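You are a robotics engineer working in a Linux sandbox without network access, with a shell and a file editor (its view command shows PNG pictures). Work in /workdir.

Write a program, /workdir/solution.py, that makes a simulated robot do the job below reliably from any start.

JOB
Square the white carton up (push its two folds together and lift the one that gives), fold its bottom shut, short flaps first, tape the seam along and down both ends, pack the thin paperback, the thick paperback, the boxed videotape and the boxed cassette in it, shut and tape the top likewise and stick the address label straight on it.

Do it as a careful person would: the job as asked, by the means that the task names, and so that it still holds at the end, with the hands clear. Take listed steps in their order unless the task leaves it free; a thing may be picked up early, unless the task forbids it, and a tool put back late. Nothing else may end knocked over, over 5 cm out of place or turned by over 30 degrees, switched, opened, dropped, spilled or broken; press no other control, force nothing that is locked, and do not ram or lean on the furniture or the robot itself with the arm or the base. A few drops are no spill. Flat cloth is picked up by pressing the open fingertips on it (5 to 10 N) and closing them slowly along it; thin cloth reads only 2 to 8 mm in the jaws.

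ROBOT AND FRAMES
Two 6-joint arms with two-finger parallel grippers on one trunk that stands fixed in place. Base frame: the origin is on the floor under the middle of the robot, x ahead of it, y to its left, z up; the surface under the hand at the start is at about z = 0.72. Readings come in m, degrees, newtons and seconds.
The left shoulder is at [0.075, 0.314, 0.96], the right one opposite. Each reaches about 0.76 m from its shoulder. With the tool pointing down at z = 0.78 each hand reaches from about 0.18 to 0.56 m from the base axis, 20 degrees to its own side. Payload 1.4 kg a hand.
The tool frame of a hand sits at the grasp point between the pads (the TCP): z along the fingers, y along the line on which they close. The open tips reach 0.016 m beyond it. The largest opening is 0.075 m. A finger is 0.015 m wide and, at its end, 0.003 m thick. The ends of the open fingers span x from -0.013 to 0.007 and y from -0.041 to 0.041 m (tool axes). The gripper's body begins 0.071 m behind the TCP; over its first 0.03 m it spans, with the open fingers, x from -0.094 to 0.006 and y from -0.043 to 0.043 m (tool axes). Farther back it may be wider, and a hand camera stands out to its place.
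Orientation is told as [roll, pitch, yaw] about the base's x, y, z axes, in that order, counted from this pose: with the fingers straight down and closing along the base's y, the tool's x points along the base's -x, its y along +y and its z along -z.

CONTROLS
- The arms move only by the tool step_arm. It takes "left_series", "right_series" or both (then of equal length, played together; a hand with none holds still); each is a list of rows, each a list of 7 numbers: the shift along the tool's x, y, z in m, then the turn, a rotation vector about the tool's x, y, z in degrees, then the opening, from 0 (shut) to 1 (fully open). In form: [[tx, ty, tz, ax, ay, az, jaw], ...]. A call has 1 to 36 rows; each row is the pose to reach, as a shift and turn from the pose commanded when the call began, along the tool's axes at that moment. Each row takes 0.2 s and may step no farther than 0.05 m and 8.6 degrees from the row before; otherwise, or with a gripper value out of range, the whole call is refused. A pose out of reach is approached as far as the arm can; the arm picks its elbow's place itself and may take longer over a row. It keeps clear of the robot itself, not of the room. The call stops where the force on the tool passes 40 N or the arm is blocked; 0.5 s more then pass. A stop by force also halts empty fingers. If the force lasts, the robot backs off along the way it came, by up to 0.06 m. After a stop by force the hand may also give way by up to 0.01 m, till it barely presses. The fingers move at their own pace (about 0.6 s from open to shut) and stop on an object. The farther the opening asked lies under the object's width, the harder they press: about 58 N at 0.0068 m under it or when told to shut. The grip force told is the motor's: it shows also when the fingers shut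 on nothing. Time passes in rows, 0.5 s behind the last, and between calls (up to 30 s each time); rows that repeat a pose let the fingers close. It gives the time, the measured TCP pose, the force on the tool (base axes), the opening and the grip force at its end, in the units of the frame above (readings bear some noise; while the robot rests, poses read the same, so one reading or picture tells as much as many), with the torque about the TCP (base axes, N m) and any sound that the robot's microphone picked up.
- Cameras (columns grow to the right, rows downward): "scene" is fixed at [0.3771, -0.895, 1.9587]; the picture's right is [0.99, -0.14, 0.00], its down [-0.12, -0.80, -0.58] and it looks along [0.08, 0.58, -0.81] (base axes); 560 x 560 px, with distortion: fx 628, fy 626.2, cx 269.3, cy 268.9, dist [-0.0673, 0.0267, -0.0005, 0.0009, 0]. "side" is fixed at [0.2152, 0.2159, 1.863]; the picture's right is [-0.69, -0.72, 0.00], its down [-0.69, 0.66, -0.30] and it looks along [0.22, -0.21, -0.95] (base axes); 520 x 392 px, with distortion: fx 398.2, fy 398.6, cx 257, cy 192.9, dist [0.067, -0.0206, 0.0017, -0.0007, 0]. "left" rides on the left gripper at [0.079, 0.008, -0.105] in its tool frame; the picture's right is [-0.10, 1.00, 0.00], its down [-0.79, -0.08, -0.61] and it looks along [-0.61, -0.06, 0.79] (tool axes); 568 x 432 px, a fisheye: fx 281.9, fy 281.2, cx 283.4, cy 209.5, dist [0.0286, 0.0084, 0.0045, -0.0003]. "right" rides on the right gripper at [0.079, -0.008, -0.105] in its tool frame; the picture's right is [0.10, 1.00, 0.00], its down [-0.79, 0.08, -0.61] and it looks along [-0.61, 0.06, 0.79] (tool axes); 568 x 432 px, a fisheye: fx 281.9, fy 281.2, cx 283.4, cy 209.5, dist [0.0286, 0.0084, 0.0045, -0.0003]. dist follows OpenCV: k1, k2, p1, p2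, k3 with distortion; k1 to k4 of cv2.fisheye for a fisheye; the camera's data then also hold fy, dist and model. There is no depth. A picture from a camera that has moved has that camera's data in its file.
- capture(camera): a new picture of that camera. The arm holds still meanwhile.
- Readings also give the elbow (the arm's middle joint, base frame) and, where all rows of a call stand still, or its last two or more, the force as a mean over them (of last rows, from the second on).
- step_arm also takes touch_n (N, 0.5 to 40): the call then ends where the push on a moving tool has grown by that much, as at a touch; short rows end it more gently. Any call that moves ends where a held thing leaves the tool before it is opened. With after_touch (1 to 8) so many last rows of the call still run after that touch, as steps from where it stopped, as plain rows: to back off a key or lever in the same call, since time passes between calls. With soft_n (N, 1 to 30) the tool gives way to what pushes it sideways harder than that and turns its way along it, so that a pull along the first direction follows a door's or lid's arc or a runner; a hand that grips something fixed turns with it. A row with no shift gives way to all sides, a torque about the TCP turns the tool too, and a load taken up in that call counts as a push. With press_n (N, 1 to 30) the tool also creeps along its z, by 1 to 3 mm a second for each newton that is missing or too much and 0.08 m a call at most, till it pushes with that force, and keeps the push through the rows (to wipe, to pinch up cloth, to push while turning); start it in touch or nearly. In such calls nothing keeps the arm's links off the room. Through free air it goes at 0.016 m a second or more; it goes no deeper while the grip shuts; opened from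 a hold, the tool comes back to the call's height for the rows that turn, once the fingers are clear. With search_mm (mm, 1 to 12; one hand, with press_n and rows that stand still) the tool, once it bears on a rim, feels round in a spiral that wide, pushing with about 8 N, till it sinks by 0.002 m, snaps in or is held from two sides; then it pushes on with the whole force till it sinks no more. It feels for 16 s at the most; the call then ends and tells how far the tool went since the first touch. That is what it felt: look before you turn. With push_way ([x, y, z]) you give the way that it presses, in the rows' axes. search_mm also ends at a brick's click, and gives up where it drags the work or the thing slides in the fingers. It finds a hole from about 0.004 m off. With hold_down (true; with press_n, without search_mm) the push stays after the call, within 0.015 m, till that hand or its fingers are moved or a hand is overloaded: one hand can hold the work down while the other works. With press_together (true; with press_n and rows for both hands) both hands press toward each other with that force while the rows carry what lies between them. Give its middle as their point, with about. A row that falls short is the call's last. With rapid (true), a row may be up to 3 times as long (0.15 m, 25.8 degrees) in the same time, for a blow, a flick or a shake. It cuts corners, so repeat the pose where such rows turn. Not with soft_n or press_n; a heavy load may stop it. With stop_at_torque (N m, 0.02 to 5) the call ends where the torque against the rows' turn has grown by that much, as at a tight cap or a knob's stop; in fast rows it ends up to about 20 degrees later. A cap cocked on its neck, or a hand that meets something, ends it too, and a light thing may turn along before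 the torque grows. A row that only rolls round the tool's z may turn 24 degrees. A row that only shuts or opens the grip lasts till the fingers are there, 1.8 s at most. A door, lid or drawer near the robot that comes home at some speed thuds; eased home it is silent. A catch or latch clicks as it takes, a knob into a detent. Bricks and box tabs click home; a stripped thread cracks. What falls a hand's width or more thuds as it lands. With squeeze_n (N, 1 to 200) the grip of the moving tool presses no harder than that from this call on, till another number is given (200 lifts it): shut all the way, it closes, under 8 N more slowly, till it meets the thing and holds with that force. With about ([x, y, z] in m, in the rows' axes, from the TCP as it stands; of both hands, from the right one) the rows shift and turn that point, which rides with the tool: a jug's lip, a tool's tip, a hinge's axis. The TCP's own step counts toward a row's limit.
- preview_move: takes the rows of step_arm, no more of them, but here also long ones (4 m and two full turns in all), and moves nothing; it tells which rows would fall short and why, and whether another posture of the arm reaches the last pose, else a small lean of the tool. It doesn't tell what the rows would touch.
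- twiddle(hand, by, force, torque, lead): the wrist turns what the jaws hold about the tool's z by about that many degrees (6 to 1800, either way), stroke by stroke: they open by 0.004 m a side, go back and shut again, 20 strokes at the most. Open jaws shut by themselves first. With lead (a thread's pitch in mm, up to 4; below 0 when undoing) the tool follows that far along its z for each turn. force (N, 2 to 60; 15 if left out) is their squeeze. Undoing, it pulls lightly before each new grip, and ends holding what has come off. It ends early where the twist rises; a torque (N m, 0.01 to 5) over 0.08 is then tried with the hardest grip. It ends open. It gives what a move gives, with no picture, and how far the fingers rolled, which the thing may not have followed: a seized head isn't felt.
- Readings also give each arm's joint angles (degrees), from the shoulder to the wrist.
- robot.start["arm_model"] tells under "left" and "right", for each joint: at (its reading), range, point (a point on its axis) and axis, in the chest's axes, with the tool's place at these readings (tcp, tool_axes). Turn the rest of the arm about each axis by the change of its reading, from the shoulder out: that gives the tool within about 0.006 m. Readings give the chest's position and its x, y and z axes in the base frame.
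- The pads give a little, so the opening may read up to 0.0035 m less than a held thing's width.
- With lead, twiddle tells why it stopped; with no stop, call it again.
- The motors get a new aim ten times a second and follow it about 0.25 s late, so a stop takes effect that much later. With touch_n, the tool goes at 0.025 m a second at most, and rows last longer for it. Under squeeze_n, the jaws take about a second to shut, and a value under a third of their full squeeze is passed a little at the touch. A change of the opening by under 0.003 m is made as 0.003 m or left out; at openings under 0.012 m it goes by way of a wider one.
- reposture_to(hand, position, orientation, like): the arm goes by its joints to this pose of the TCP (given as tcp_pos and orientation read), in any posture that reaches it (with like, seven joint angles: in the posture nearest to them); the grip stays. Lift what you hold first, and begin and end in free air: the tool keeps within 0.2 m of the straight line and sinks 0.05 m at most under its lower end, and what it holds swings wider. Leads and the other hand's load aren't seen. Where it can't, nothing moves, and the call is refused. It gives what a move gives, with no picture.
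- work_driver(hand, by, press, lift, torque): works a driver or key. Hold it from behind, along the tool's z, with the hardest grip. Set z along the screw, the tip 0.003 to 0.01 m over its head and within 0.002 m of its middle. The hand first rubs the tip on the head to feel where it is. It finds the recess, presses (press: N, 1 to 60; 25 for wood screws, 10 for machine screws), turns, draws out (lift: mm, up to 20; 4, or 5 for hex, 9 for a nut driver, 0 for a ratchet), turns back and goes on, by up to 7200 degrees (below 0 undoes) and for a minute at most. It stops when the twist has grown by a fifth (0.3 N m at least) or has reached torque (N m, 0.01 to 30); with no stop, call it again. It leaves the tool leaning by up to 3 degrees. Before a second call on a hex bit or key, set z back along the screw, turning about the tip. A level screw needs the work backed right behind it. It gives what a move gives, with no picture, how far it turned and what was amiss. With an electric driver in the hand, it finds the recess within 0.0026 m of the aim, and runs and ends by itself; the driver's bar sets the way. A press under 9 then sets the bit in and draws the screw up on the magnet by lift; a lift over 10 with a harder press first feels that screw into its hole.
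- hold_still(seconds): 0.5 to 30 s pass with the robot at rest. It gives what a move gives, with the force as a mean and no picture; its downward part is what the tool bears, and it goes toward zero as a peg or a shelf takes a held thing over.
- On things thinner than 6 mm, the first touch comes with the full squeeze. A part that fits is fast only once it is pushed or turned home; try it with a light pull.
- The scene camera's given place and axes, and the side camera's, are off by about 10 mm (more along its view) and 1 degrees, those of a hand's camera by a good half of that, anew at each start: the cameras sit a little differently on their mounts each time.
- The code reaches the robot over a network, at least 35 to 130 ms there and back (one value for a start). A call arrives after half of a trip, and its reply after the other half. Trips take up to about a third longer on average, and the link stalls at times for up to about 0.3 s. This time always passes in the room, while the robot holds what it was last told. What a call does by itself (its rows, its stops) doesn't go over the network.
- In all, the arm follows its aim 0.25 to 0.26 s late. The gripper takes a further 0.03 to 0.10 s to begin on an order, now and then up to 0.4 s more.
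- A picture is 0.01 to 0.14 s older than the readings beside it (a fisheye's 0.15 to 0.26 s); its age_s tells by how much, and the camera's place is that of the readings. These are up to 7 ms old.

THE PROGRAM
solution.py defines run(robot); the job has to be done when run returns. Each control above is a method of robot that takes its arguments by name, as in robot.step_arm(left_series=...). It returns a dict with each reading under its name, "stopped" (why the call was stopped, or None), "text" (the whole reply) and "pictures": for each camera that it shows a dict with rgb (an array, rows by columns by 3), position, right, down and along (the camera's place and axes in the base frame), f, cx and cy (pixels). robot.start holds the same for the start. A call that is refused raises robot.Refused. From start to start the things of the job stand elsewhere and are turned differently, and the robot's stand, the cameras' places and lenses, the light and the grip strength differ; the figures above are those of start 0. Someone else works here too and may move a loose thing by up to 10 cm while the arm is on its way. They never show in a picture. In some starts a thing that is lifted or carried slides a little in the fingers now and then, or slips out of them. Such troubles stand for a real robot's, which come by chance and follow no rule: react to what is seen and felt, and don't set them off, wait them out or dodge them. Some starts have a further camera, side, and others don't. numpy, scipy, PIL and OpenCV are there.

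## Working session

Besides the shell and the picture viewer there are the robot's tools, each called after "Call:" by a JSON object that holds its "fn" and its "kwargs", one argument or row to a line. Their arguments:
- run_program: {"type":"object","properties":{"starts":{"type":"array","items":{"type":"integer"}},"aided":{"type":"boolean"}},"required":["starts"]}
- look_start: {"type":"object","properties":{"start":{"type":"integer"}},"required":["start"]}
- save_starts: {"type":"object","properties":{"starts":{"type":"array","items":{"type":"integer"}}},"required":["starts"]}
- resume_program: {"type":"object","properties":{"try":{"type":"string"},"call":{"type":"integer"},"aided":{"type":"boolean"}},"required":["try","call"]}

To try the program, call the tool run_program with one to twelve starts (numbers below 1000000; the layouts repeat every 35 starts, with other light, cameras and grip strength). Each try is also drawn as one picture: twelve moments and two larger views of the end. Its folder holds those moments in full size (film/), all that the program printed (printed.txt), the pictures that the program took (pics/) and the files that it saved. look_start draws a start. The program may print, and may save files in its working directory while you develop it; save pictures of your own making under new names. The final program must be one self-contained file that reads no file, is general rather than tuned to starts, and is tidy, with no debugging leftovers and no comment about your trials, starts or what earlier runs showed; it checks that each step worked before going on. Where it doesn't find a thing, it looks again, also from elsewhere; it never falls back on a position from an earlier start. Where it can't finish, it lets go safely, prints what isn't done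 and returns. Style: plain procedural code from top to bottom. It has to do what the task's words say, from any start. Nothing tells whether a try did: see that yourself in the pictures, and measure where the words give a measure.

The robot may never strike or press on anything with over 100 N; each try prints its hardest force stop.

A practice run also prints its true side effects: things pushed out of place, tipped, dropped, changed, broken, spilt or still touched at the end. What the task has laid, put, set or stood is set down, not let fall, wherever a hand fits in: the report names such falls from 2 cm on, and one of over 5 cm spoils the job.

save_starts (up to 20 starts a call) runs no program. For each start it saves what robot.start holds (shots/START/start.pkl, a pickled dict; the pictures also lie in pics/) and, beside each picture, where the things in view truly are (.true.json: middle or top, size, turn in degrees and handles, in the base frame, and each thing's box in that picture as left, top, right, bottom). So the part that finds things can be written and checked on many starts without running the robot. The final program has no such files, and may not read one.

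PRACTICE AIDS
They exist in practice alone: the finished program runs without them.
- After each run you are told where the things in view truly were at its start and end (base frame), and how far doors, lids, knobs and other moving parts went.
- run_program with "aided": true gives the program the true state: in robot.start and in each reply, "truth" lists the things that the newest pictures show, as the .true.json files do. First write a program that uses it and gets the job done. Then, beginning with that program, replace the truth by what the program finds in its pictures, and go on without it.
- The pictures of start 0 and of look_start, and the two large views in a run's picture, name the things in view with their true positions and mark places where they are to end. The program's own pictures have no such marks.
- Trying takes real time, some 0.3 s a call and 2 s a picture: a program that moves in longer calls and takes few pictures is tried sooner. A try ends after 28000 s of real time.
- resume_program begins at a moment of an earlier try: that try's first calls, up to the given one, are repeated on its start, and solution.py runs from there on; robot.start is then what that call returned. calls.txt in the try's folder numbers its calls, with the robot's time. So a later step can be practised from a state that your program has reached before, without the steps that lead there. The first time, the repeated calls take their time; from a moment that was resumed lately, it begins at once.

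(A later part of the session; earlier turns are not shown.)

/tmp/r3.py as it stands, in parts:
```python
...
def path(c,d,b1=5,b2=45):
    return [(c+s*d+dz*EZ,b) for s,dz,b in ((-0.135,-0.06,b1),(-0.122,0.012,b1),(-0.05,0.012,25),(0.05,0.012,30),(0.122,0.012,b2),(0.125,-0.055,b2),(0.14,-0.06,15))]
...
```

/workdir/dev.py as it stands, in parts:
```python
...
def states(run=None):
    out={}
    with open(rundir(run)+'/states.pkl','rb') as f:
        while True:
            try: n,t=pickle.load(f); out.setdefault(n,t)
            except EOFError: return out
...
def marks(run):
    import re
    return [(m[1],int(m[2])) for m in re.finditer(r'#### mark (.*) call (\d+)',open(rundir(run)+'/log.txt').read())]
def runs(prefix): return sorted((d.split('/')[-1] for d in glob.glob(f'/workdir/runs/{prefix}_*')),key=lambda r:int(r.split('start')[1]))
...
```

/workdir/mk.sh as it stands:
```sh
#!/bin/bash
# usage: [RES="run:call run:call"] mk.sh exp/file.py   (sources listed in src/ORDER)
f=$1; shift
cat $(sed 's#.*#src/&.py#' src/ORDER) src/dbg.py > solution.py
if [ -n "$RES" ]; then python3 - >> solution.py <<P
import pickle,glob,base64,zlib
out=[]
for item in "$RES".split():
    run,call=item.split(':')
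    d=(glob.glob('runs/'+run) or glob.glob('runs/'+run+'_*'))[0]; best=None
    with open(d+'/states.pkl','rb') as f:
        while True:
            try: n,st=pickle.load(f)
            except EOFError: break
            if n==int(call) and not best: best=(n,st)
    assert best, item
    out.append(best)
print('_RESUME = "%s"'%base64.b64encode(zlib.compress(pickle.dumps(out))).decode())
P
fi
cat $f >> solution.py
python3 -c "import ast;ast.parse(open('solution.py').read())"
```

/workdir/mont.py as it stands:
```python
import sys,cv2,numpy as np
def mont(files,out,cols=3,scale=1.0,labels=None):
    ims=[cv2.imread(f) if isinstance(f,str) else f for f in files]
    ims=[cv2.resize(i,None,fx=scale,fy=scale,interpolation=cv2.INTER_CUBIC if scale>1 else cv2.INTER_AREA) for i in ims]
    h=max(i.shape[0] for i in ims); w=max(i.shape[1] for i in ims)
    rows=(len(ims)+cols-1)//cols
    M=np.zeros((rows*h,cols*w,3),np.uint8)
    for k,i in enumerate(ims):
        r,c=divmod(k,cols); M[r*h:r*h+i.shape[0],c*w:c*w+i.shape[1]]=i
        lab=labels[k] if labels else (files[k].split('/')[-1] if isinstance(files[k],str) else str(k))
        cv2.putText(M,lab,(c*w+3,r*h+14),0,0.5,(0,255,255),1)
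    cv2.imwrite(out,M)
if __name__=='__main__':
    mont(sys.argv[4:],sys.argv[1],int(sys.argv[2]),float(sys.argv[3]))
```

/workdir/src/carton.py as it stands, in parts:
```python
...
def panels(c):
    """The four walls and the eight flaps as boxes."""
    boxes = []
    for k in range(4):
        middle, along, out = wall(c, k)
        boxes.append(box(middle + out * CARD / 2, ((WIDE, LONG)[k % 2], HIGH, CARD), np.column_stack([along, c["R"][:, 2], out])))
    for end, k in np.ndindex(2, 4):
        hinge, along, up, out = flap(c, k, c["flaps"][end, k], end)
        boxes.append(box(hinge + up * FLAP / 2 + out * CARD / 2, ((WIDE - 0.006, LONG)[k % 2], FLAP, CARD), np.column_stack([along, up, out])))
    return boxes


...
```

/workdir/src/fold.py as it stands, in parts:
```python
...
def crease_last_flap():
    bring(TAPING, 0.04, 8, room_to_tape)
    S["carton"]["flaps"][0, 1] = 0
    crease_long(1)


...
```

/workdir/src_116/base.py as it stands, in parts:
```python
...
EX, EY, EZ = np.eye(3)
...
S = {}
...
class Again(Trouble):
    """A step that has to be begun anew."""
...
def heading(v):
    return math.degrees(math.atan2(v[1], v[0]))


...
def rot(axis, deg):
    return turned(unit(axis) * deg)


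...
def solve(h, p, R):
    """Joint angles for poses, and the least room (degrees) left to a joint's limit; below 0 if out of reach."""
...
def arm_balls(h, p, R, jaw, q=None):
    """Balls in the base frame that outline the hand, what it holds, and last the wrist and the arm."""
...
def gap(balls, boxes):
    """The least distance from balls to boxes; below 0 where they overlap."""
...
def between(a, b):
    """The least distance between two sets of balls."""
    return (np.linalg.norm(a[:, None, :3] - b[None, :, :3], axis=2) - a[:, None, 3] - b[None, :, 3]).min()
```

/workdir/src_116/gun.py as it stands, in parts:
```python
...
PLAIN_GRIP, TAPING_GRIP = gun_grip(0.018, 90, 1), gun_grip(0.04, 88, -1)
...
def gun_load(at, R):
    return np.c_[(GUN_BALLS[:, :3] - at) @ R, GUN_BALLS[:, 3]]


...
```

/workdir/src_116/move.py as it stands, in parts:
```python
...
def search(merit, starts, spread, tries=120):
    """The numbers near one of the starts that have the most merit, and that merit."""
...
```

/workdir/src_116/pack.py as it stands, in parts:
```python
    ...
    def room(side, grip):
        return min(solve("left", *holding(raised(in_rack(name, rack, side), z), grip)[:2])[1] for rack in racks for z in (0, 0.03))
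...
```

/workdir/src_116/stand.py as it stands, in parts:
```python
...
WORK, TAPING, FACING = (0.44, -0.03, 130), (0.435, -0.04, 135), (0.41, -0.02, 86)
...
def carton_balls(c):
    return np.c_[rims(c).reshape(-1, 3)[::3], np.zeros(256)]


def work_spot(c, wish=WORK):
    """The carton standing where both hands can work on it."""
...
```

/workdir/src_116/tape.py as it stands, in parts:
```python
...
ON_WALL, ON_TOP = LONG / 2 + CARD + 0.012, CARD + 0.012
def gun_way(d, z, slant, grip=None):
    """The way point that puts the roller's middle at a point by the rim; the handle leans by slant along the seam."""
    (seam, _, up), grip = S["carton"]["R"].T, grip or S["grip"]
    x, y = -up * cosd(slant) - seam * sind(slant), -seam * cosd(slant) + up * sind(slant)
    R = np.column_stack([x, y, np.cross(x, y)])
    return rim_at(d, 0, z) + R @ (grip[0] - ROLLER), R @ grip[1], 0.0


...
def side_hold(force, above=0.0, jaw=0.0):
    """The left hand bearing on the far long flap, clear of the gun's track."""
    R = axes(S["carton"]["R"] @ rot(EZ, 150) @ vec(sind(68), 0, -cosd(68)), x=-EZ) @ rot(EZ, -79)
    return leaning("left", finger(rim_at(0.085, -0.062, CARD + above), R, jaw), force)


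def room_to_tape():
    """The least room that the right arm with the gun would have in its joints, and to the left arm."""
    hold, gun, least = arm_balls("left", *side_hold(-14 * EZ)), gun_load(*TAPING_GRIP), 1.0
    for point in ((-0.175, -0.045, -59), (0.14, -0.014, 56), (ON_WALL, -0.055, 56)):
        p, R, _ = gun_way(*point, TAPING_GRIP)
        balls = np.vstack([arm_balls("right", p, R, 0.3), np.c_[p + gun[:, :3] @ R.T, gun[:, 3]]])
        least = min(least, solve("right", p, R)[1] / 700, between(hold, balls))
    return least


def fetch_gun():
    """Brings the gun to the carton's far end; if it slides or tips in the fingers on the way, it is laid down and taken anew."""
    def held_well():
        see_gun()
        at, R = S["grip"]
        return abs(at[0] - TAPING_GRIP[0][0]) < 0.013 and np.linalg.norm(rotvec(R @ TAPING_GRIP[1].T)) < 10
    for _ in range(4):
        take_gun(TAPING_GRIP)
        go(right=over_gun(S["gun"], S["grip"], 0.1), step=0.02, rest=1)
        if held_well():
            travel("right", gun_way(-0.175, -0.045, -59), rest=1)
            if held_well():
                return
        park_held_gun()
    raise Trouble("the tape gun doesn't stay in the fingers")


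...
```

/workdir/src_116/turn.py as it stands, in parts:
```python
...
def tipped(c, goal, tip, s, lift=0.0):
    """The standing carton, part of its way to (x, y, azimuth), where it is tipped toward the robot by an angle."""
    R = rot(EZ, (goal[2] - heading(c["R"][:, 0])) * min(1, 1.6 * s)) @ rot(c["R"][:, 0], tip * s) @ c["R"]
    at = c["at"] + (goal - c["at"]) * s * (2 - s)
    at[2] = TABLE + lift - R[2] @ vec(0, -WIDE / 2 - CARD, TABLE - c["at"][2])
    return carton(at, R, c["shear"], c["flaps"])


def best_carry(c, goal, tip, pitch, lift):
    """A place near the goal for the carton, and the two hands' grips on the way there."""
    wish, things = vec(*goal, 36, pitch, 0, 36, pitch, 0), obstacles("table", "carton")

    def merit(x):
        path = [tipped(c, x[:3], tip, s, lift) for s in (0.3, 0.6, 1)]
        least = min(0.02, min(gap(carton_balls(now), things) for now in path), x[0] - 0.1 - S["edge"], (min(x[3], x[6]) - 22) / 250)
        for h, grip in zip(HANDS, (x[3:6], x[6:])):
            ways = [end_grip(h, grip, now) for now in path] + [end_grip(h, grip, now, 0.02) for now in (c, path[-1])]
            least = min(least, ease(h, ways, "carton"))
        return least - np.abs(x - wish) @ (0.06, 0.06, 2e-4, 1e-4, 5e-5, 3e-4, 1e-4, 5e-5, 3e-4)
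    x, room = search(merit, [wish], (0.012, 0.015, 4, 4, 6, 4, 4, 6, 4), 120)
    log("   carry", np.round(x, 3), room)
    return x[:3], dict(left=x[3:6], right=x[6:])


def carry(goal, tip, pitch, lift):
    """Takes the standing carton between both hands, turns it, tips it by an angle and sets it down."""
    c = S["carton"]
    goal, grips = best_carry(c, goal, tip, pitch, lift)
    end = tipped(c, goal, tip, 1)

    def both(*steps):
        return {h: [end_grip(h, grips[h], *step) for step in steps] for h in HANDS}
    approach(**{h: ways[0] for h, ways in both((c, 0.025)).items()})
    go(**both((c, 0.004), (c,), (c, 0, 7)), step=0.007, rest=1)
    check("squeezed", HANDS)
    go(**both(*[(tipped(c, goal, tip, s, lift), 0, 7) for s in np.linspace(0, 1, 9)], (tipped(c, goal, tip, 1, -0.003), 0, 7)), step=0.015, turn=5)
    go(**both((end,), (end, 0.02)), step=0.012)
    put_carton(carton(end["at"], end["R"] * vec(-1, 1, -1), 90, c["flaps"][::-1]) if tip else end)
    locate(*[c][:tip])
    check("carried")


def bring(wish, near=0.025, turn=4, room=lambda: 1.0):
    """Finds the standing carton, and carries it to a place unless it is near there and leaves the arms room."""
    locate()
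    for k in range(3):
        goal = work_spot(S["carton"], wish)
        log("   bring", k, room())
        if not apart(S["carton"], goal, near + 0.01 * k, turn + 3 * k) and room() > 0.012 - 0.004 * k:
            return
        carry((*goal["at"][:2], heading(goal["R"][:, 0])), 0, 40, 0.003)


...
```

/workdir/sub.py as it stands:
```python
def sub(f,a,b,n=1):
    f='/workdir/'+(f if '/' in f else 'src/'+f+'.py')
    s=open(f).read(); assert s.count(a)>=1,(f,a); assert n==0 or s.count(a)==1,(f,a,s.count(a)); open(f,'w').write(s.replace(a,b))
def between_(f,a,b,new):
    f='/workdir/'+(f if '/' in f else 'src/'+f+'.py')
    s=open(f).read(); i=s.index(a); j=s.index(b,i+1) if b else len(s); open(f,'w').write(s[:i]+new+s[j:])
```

```bash
cd /workdir && python3 - <<'P'
exec(open('sub.py').read())
between_('tape','def room_to_tape():','def fetch_gun','''def room_to_tape(c):
    """The least room that the right arm with the gun would have by a carton, in its joints and to the left arm."""
    kept, S["carton"] = S["carton"], c
    hold, gun, least = arm_balls("left", *side_hold(-14 * EZ)), gun_load(*TAPING_GRIP), 1.0
    for point in ((-0.175, -0.045, -59), (0.14, -0.014, 56), (ON_WALL, -0.055, 56)):
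        p, R, _ = gun_way(*point, TAPING_GRIP)
        balls = np.vstack([arm_balls("right", p, R, 0.3), np.c_[p + gun[:, :3] @ R.T, gun[:, 3]]])
        least = min(least, solve("right", p, R)[1] / 700, between(hold, balls))
    S["carton"] = kept
    return least


''')
sub('turn','def best_carry(c, goal, tip, pitch, lift):','def best_carry(c, goal, tip, pitch, lift, room):')
sub('turn','''        least = min(0.02, min(gap(carton_balls(now), things) for now in path), x[0] - 0.1 - S["edge"], (min(x[3], x[6]) - 22) / 250)
''','''        least = min(0.02, min(gap(carton_balls(now), things) for now in path), x[0] - 0.1 - S["edge"], (min(x[3], x[6]) - 22) / 250)
        least = min(least, room(path[-1]) - 0.003)
''')
sub('turn','''    x, room = search(merit, [wish], (0.012, 0.015, 4, 4, 6, 4, 4, 6, 4), 120)
    log("   carry", np.round(x, 3), room)''','''    x, best = search(merit, [wish], (0.012, 0.015, 4, 4, 6, 4, 4, 6, 4), 120)
    log("   carry", np.round(x, 3), best, room(tipped(c, x[:3], tip, 1)))''')
sub('turn','def carry(goal, tip, pitch, lift):','def carry(goal, tip, pitch, lift, room=lambda c: 1.0):')
sub('turn','best_carry(c, goal, tip, pitch, lift)\n    end','best_carry(c, goal, tip, pitch, lift, room)\n    end')
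sub('turn','room=lambda: 1.0','room=lambda c: 1.0')
sub('turn','k, room())','k, room(S["carton"]))')
sub('turn','and room() >','and room(S["carton"]) >')
sub('turn','0, 40, 0.003)','0, 40, 0.003, room)')
P
cat > exp/carryroom.py <<'P'
exec(open('/workdir/dev.py').read())
out=[]
def log(*a): out.append(a)
seen=set()
R=[r for p in ('106','110','116') for r in runs(p)]
for run in R[int(sys.argv[1])::2]:
    st=states(run)
    for name,n in marks(run):
        if name.startswith('fold the short') or 'fold the short' in name:
            S.update(st[n]); c=S['carton']; t=time.time()
            r0=room_to_tape(c); goal=work_spot(c,TAPING)
            out.clear(); best_carry(c,(*goal['at'][:2],heading(goal['R'][:,0])),0,40,0.003,room_to_tape)
            print(run[:12],int(run.split('start')[1])%35,name[-12:-6],np.round(c['at'][:2],3),round(heading(c['R'][:,0])),f"room {r0:.3f} goal",np.round(goal['at'][:2],3),round(heading(goal['R'][:,0])),f"{room_to_tape(goal):.3f} ->",out[0][1][:3],f"merit {out[0][2]:.3f} room {out[0][3]:.3f}  {time.time()-t:.1f}s",flush=True)
P
grep -h "#### mark" runs/116_start94*/log.txt | head -12; (python3 exp/carryroom.py 0 > /tmp/c0 2>&1 & python3 exp/carryroom.py 1 > /tmp/c1 2>&1; wait); cat /tmp/c0 /tmp/c1 | sort
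```

```text
#### mark find the things call 31 t 59.8
#### mark placed call 48 t 86.5
#### mark square the carton up call 95 t 152.1
#### mark stand the carton bottom up call 117 t 186.8
#### mark crease the near bottom flap call 132 t 206.5
#### mark fold the short bottom flaps call 178 t 282.6
#### mark fold the long bottom flaps call 210 t 347.0
#### mark parked call 227 t 369.1
#### mark held call 283 t 467.0
#### mark hold call 326 t 515.9
106_start66 31 bottom [ 0.44  -0.015] 123 room -0.019 goal [ 0.435 -0.04 ] 135 0.020 -> [  0.438  -0.04  131.376] merit 0.017 room 0.022  1.6s
106_start66 31 rt top [ 0.45  -0.019] 132 room 0.022 goal [ 0.435 -0.03 ] 135 0.020 -> [  0.465  -0.04  127.587] merit 0.013 room 0.023  1.5s
106_start67 32 bottom [ 0.447 -0.026] 127 room -0.003 goal [ 0.435 -0.04 ] 135 0.020 -> [  0.454  -0.04  130.345] merit 0.015 room 0.021  1.6s
106_start67 32 rt top [ 0.458 -0.027] 132 room 0.022 goal [ 0.435 -0.04 ] 135 0.020 -> [  0.447  -0.048 133.89 ] merit 0.014 room 0.021  1.5s
106_start68 33 bottom [ 0.439 -0.01 ] 127 room -0.012 goal [ 0.435 -0.04 ] 135 0.020 -> [  0.444  -0.046 130.283] merit 0.014 room 0.021  1.6s
106_start68 33 rt top [ 0.456 -0.028] 132 room 0.021 goal [ 0.435 -0.04 ] 135 0.020 -> [  0.445  -0.04  129.414] merit 0.015 room 0.021  1.5s
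106_start69 34 bottom [ 0.451 -0.019] 127 room -0.003 goal [ 0.435 -0.04 ] 135 0.020 -> [  0.449  -0.037 130.674] merit 0.015 room 0.021  1.6s
106_start69 34 rt top [ 0.445 -0.02 ] 127 room 0.008 goal [ 0.435 -0.04 ] 135 0.020 -> [  0.452  -0.039 127.99 ] merit 0.016 room 0.022  1.5s
106_start70 0 bottom [ 0.446 -0.022] 127 room -0.003 goal [ 0.435 -0.04 ] 135 0.020 -> [  0.448  -0.041 130.719] merit 0.016 room 0.022  1.6s
106_start70 0 rt top [ 0.454 -0.027] 133 room 0.021 goal [ 0.435 -0.04 ] 135 0.020 -> [  0.45   -0.033 132.482] merit 0.015 room 0.021  1.5s
106_start71 1 bottom [ 0.452 -0.018] 130 room 0.013 goal [ 0.435 -0.04 ] 135 0.021 -> [  0.454  -0.04  134.077] merit 0.016 room 0.021  1.6s
106_start71 1 rt top [ 0.46  -0.033] 133 room 0.022 goal [ 0.435 -0.04 ] 135 0.020 -> [  0.453  -0.039 128.312] merit 0.015 room 0.023  1.5s
106_start72 2 bottom [ 0.439 -0.002] 126 room -0.019 goal [ 0.434 -0.027] 135 0.020 -> [  0.45   -0.03  134.407] merit 0.015 room 0.021  1.6s
106_start72 2 rt top [ 0.454 -0.026] 132 room 0.021 goal [ 0.434 -0.034] 135 0.020 -> [  0.454  -0.031 132.709] merit 0.015 room 0.021  1.5s
106_start73 3 bottom [ 0.442 -0.025] 124 room -0.010 goal [ 0.435 -0.04 ] 135 0.020 -> [  0.437  -0.042 130.872] merit 0.016 room 0.021  1.5s
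106_start73 3 rt top [ 0.453 -0.035] 132 room 0.021 goal [ 0.435 -0.04 ] 135 0.020 -> [  0.455  -0.041 134.306] merit 0.015 room 0.021  1.5s
106_start74 4 bottom [ 0.445 -0.012] 128 room -0.003 goal [ 0.435 -0.04 ] 135 0.020 -> [  0.448  -0.041 131.933] merit 0.016 room 0.021  1.5s
106_start74 4 rt top [ 0.458 -0.034] 133 room 0.021 goal [ 0.435 -0.04 ] 135 0.020 -> [  0.47   -0.045 130.185] merit 0.012 room 0.022  1.5s
106_start75 5 bottom [ 0.445 -0.016] 124 room -0.014 goal [ 0.435 -0.04 ] 135 0.020 -> [  0.438  -0.04  131.376] merit 0.017 room 0.022  1.5s
106_start75 5 rt top [ 0.466 -0.031] 131 room 0.022 goal [ 0.435 -0.04 ] 135 0.020 -> [  0.456  -0.038 126.832] merit 0.016 room 0.023  1.5s
106_start76 6 bottom [0.447 0.014] 131 room -0.008 goal [0.434 0.008] 135 0.006 -> [  0.452  -0.005 136.41 ] merit 0.013 room 0.020  1.6s
106_start76 6 rt top [0.452 0.007] 133 room 0.017 goal [0.438 0.008] 135 0.014 -> [  0.459   0.003 135.134] merit 0.015 room 0.021  1.5s
110_start77 7 bottom [ 0.443 -0.017] 123 room -0.019 goal [ 0.435 -0.04 ] 135 0.021 -> [  0.456  -0.04  134.077] merit 0.016 room 0.021  1.5s
110_start77 7 rt top [ 0.452 -0.032] 137 room 0.015 goal [ 0.435 -0.04 ] 135 0.020 -> [  0.466  -0.072 132.139] merit 0.012 room 0.022  1.4s
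110_start78 8 bottom [ 0.435 -0.005] 121 room -0.034 goal [ 0.434 -0.031] 135 0.020 -> [  0.448  -0.03  133.935] merit 0.016 room 0.022  1.6s
110_start78 8 rt top [ 0.452 -0.003] 132 room 0.015 goal [ 0.435 -0.013] 135 0.020 -> [  0.457  -0.014 132.223] merit 0.017 room 0.023  1.5s
110_start79 9 bottom [ 0.442 -0.018] 124 room -0.017 goal [ 0.435 -0.04 ] 135 0.020 -> [  0.448  -0.063 135.165] merit 0.014 room 0.021  1.6s
110_start79 9 rt top [ 0.452 -0.038] 125 room 0.017 goal [ 0.435 -0.035] 135 0.020 -> [  0.452  -0.041 127.185] merit 0.014 room 0.023  1.5s
110_start80 10 bottom [ 0.446 -0.008] 129 room -0.004 goal [ 0.435 -0.04 ] 135 0.020 -> [  0.45   -0.04  131.325] merit 0.016 room 0.022  1.5s
110_start80 10 rt top [ 0.459 -0.029] 131 room 0.022 goal [ 0.435 -0.04 ] 135 0.020 -> [  0.458  -0.038 128.259] merit 0.016 room 0.023  1.5s
110_start81 11 bottom [ 0.448 -0.01 ] 128 room -0.007 goal [ 0.435 -0.04 ] 135 0.020 -> [  0.436  -0.049 132.076] merit 0.015 room 0.020  1.5s
110_start81 11 rt top [ 0.459 -0.033] 132 room 0.022 goal [ 0.435 -0.04 ] 135 0.020 -> [  0.45   -0.042 134.846] merit 0.014 room 0.021  1.4s
110_start82 12 bottom [ 0.448 -0.011] 129 room -0.001 goal [ 0.435 -0.04 ] 135 0.021 -> [  0.454  -0.04  134.077] merit 0.015 room 0.021  1.6s
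110_start82 12 rt top [ 0.461 -0.035] 130 room 0.022 goal [ 0.435 -0.04 ] 135 0.020 -> [  0.466  -0.039 127.681] merit 0.014 room 0.023  1.5s
110_start83 13 bottom [0.44  0.009] 125 room -0.034 goal [ 0.431 -0.013] 135 0.014 -> [  0.435  -0.013 137.45 ] merit 0.016 room 0.020  1.6s
110_start83 13 rt top [ 0.448 -0.009] 133 room 0.019 goal [ 0.431 -0.013] 135 0.019 -> [  0.451  -0.015 131.916] merit 0.013 room 0.022  1.5s
110_start84 14 bottom [ 0.449 -0.015] 124 room -0.014 goal [ 0.435 -0.04 ] 135 0.020 -> [  0.443  -0.04  131.367] merit 0.017 room 0.022  1.6s
110_start84 14 rt top [ 0.455 -0.028] 133 room 0.022 goal [ 0.435 -0.04 ] 135 0.020 -> [  0.454  -0.041 132.755] merit 0.015 room 0.021  1.5s
110_start85 15 bottom [ 0.448 -0.016] 125 room -0.010 goal [ 0.435 -0.04 ] 135 0.020 -> [  0.446  -0.051 131.544] merit 0.016 room 0.022  1.6s
110_start85 15 rt top [ 0.459 -0.029] 132 room 0.023 goal [ 0.435 -0.04 ] 135 0.020 -> [  0.461  -0.04  129.493] merit 0.017 room 0.023  1.5s
110_start86 16 bottom [ 0.446 -0.014] 122 room -0.027 goal [ 0.435 -0.04 ] 135 0.020 -> [  0.454  -0.04  134.077] merit 0.016 room 0.021  1.6s
110_start86 16 rt top [ 0.457 -0.023] 131 room 0.022 goal [ 0.435 -0.04 ] 135 0.020 -> [  0.45   -0.039 132.709] merit 0.015 room 0.021  1.5s
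110_start87 17 bottom [ 0.44  -0.015] 121 room -0.030 goal [ 0.435 -0.04 ] 135 0.020 -> [  0.454  -0.04  131.595] merit 0.015 room 0.021  1.6s
110_start87 17 rt top [ 0.454 -0.026] 132 room 0.021 goal [ 0.435 -0.04 ] 135 0.020 -> [  0.459  -0.044 128.528] merit 0.014 room 0.022  1.5s
110_start88 18 bottom [ 0.446 -0.018] 127 room -0.006 goal [ 0.435 -0.04 ] 135 0.020 -> [  0.437  -0.04  134.825] merit 0.015 room 0.020  1.6s
110_start88 18 rt top [ 0.458 -0.025] 133 room 0.022 goal [ 0.435 -0.04 ] 135 0.020 -> [  0.448  -0.043 128.294] merit 0.016 room 0.022  1.5s
116_start100 30 bottom [ 0.424 -0.03 ] 132 room 0.017 goal [ 0.435 -0.04 ] 135 0.020 -> [  0.44   -0.046 129.984] merit 0.013 room 0.022  1.6s
116_start100 30 rt top [ 0.465 -0.033] 134 room 0.018 goal [ 0.435 -0.04 ] 135 0.020 -> [  0.46   -0.041 131.358] merit 0.016 room 0.023  1.5s
116_start89 19 bottom [ 0.433 -0.022] 126 room -0.007 goal [ 0.435 -0.04 ] 135 0.021 -> [  0.447  -0.042 136.388] merit 0.017 room 0.022  1.5s
116_start89 19 rt top [ 0.456 -0.031] 133 room 0.021 goal [ 0.435 -0.04 ] 135 0.020 -> [  0.451  -0.04  126.426] merit 0.016 room 0.023  1.5s
116_start90 20 bottom [ 0.443 -0.025] 130 room 0.014 goal [ 0.435 -0.04 ] 135 0.021 -> [  0.442  -0.05  134.688] merit 0.015 room 0.021  1.5s
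116_start90 20 rt top [ 0.456 -0.024] 133 room 0.022 goal [ 0.435 -0.04 ] 135 0.020 -> [  0.459  -0.039 128.999] merit 0.015 room 0.023  1.5s
116_start91 21 bottom [ 0.444 -0.004] 125 room -0.024 goal [ 0.435 -0.04 ] 135 0.020 -> [  0.438  -0.04  131.678] merit 0.016 room 0.021  1.6s
116_start91 21 rt top [ 0.453 -0.017] 132 room 0.022 goal [ 0.434 -0.019] 135 0.020 -> [  0.47   -0.031 131.185] merit 0.013 room 0.022  1.5s
116_start92 22 bottom [ 0.447 -0.025] 129 room 0.014 goal [ 0.435 -0.04 ] 135 0.020 -> [  0.446  -0.061 134.888] merit 0.014 room 0.020  1.6s
116_start92 22 rt top [ 0.455 -0.033] 132 room 0.020 goal [ 0.435 -0.04 ] 135 0.020 -> [  0.452  -0.064 133.082] merit 0.014 room 0.021  1.5s
116_start93 23 bottom [ 0.447 -0.02 ] 127 room -0.002 goal [ 0.435 -0.04 ] 135 0.020 -> [  0.454  -0.04  134.077] merit 0.015 room 0.020  1.6s
116_start93 23 rt top [ 0.462 -0.033] 132 room 0.021 goal [ 0.435 -0.04 ] 135 0.020 -> [  0.452  -0.04  135.204] merit 0.015 room 0.020  1.5s
116_start94 24 bottom [ 0.446 -0.009] 126 room -0.018 goal [ 0.435 -0.04 ] 135 0.020 -> [  0.442  -0.044 133.418] merit 0.016 room 0.021  1.5s
116_start95 25 bottom [ 0.451 -0.025] 123 room -0.018 goal [ 0.435 -0.04 ] 135 0.020 -> [  0.448  -0.057 131.257] merit 0.015 room 0.022  1.6s
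116_start95 25 rt top [ 0.456 -0.033] 132 room 0.023 goal [ 0.435 -0.04 ] 135 0.020 -> [  0.457  -0.047 133.466] merit 0.014 room 0.021  1.5s
116_start96 26 bottom [ 0.441 -0.02 ] 123 room -0.018 goal [ 0.435 -0.04 ] 135 0.021 -> [  0.438  -0.04  131.376] merit 0.017 room 0.022  1.6s
116_start96 26 rt top [ 0.456 -0.024] 131 room 0.022 goal [ 0.435 -0.04 ] 135 0.020 -> [  0.469  -0.049 127.477] merit 0.015 room 0.023  1.6s
116_start97 27 bottom [ 0.438 -0.001] 129 room -0.010 goal [ 0.435 -0.04 ] 135 0.020 -> [  0.44   -0.038 134.028] merit 0.016 room 0.021  1.6s
116_start97 27 rt top [ 0.461 -0.029] 132 room 0.022 goal [ 0.435 -0.04 ] 135 0.020 -> [  0.452  -0.038 129.009] merit 0.016 room 0.023  1.5s
116_start98 28 bottom [ 0.438 -0.012] 129 room -0.001 goal [ 0.435 -0.04 ] 135 0.021 -> [  0.457  -0.04  132.684] merit 0.015 room 0.021  1.7s
116_start98 28 rt top [ 0.461 -0.035] 133 room 0.022 goal [ 0.434 -0.027] 135 0.020 -> [  0.449  -0.009 134.787] merit 0.014 room 0.021  1.6s
116_start99 29 bottom [ 0.432 -0.011] 122 room -0.030 goal [ 0.435 -0.04 ] 135 0.020 -> [  0.44   -0.038 134.028] merit 0.016 room 0.021  1.6s
116_start99 29 rt top [ 0.453 -0.03 ] 135 room 0.021 goal [ 0.435 -0.04 ] 135 0.020 -> [  0.453  -0.04  133.665] merit 0.015 room 0.022  1.6s
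```

```bash
cd /workdir && python3 - <<'P'
exec(open('sub.py').read())
sub('turn','''        least = min(least, room(path[-1]) - 0.003)
''','''        least = min(least, *[room(dict(path[-1], R=rot(EZ, miss) @ path[-1]["R"])) for miss in (-3, 1)])
''')
sub('turn','''    for k in range(3):
        goal = work_spot''','''    for k in range(4):
        goal = work_spot''')
sub('turn','''0, 40, 0.003, room)
''','''0, 40, 0.003, room)
    raise Again("the carton doesn't get to where the hands can work on it")
''')
sub('fold','bring(TAPING, 0.04, 8, room_to_tape)','bring(TAPING, 0.04, 10, room_to_tape)',0)
P
(python3 exp/carryroom.py 0 > /tmp/c0 2>&1 & python3 exp/carryroom.py 1 > /tmp/c1 2>&1; wait); cat /tmp/c0 /tmp/c1 | sort | sed 's/.*->//' | awk '{print}' | paste - - | cut -c1-150
```

```text
 [  0.435  -0.036 134.371] merit 0.018 room 0.021  1.9s	 [  0.462  -0.031 131.925] merit 0.015 room 0.022  1.9s
 [  0.452  -0.055 133.883] merit 0.016 room 0.020  2.0s	 [  0.457  -0.063 132.15 ] merit 0.016 room 0.021  1.9s
 [  0.443  -0.037 134.471] merit 0.018 room 0.020  2.0s	 [  0.454  -0.038 133.327] merit 0.016 room 0.021  1.9s
 [  0.441  -0.049 134.609] merit 0.017 room 0.021  2.0s	 [  0.455  -0.024 133.981] merit 0.014 room 0.021  1.9s
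 [  0.437  -0.04  134.862] merit 0.018 room 0.021  1.9s	 [  0.452  -0.04  132.777] merit 0.017 room 0.021  1.9s
 [  0.436  -0.039 134.258] merit 0.018 room 0.021  2.0s	 [  0.457  -0.037 133.402] merit 0.017 room 0.022  1.9s
 [  0.442  -0.027 136.777] merit 0.017 room 0.020  2.0s	 [  0.454  -0.032 132.747] merit 0.017 room 0.021  1.9s
 [  0.434  -0.049 132.64 ] merit 0.017 room 0.021  2.0s	 [  0.454  -0.043 131.436] merit 0.016 room 0.021  2.0s
 [  0.447  -0.071 133.909] merit 0.016 room 0.022  2.0s	 [  0.46   -0.057 131.817] merit 0.013 room 0.021  1.9s
 [  0.437  -0.041 133.179] merit 0.018 room 0.022  2.0s	 [  0.451  -0.04  133.275] merit 0.017 room 0.021  1.9s
 [  0.452  -0.008 136.377] merit 0.011 room 0.021  2.0s	 [  0.451   0.001 136.046] merit 0.015 room 0.021  1.9s
 [  0.446  -0.04  135.19 ] merit 0.018 room 0.021  1.9s	 [  0.47   -0.067 130.551] merit 0.012 room 0.022  1.9s
 [  0.443  -0.031 135.869] merit 0.017 room 0.021  2.0s	 [  0.452  -0.016 134.566] merit 0.017 room 0.022  1.9s
 [  0.448  -0.053 132.394] merit 0.016 room 0.020  2.0s	 [  0.452  -0.032 133.47 ] merit 0.016 room 0.021  2.0s
 [  0.436  -0.046 133.724] merit 0.018 room 0.021  2.0s	 [  0.45   -0.039 133.369] merit 0.017 room 0.021  1.9s
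 [  0.451  -0.058 133.213] merit 0.016 room 0.021  2.0s	 [  0.456  -0.04  132.037] merit 0.017 room 0.021  1.9s
 [  0.438  -0.039 135.053] merit 0.019 room 0.020  2.0s	 [  0.457  -0.047 129.64 ] merit 0.016 room 0.022  2.0s
 [  0.446  -0.017 137.448] merit 0.014 room 0.020  2.1s	 [  0.45   -0.019 134.047] merit 0.015 room 0.022  2.1s
 [  0.439  -0.044 133.198] merit 0.018 room 0.022  2.0s	 [  0.456  -0.04  132.037] merit 0.017 room 0.022  2.0s
 [  0.437  -0.038 135.449] merit 0.018 room 0.021  2.1s	 [  0.458  -0.038 131.501] merit 0.016 room 0.022  2.0s
 [  0.453  -0.054 134.176] merit 0.017 room 0.021  2.1s	 [  0.452  -0.039 134.684] merit 0.016 room 0.021  2.0s
 [  0.447  -0.048 132.639] merit 0.017 room 0.021  2.1s	 [  0.452  -0.04  130.228] merit 0.017 room 0.021  2.0s
 [  0.451  -0.046 134.683] merit 0.017 room 0.020  2.1s	 [  0.446  -0.04  134.703] merit 0.016 room 0.021  2.0s
 [  0.446  -0.039 135.25 ] merit 0.017 room 0.022  2.2s	 [  0.456  -0.048 133.069] merit 0.017 room 0.022  2.0s
 [  0.434  -0.04  134.932] merit 0.019 room 0.021  2.1s	 [  0.452  -0.038 130.687] merit 0.017 room 0.021  2.0s
 [  0.447  -0.04  132.311] merit 0.017 room 0.021  2.1s	 [  0.455  -0.043 132.44 ] merit 0.016 room 0.022  2.1s
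 [  0.437  -0.04  134.889] merit 0.018 room 0.020  2.2s	 [  0.461  -0.029 132.624] merit 0.013 room 0.022  2.1s
 [  0.451  -0.046 134.683] merit 0.017 room 0.020  2.1s	 [  0.45   -0.046 133.473] merit 0.014 room 0.020  2.1s
 [  0.435  -0.048 134.522] merit 0.017 room 0.019  2.2s	 [  0.457  -0.034 133.883] merit 0.017 room 0.021  2.1s
 [  0.448  -0.042 133.596] merit 0.017 room 0.021  2.0s	 [  0.433  -0.054 134.862] merit 0.017 room 0.021  2.1s
 [  0.459  -0.047 132.423] merit 0.014 room 0.022  2.1s	 [  0.443  -0.039 133.661] merit 0.018 room 0.021  2.1s
 [  0.458  -0.044 128.757] merit 0.015 room 0.022  2.0s	 [  0.439  -0.048 133.498] merit 0.018 room 0.021  2.1s
 [  0.451  -0.045 130.076] merit 0.017 room 0.022  2.1s	 [  0.441  -0.04  134.414] merit 0.018 room 0.021  2.2s
 [  0.453  -0.027 132.532] merit 0.016 room 0.022  2.1s	 [  0.439  -0.047 135.273] merit 0.017 room 0.021  2.2s
 [  0.448  -0.045 131.446] merit 0.016 room 0.022  2.1s	
```

```bash
cd /workdir && ./mk.sh src/main.py && cat anom.sh && cat final.py
```

```text
#!/bin/bash
# anomalies of the runs matching a glob
for d in $(ls -d runs/${1}* | sort -t t -k3 -n); do echo "== $d"
grep -E "AGAIN|TROUBLE|!!|brown|locate again|showing|~~" $d/log.txt | grep -vE "~~.*heard: (rip|snap|, )*'|row 3 .left hand.: the held thing left" | sed -E "s/np.float64\(([0-9.]{1,4})[0-9]*\)/\1/g; s/  +/ /g" | sed -E "s/step_arm stopped in //; s/the force on the tool //; s/; the commanded.*//" | cut -c1-${W:-170} | tr '\n' '|'; echo; done
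"""builds the tidy solution.py: the sources without the debugging statements"""
import ast,re,sys
DEBUG=set("log show snap tt tg ti tl check mark report align passed".split())
text="".join(open(f'src/{n}.py').read() for n in open('src/ORDER').read().split()+['main'])
text=text.replace("        if skip(k): continue\n","")
lines=text.split("\n"); cuts=[]
for node in ast.walk(ast.parse(text)):
    if isinstance(node,ast.Expr) and isinstance(node.value,ast.Call) and getattr(node.value.func,'id','') in DEBUG:
        assert node.lineno==node.end_lineno, node.lineno
        cuts.append((node.lineno-1,node.col_offset,node.end_col_offset))
for i,a,b in sorted(cuts,reverse=True):
    l=lines[i]; head,tail=l[:a],l[b:]
    if head.strip(): lines[i]=head.rstrip().rstrip(';')+tail
    else: lines[i]=head+tail.lstrip('; ') if tail.strip() else None
text="\n".join(l for l in lines if l is not None)
text=re.sub(r"except Again as why:\n(\s+)if not","except Again:\n\\1if not",text)
tree=ast.parse(text)
used={n.id for n in ast.walk(tree) if isinstance(n,ast.Name) and isinstance(n.ctx,ast.Load)}
print("unused:",[n.name for n in tree.body if isinstance(n,(ast.FunctionDef,ast.ClassDef)) and n.name not in used and n.name!='run'], "debug left:",used&(DEBUG|{'truth','skip','mine'}))
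head=open('src/head.txt').read()
open('solution.py','w').write(head+text)
print(len((head+text).split("\n")),"lines")
```

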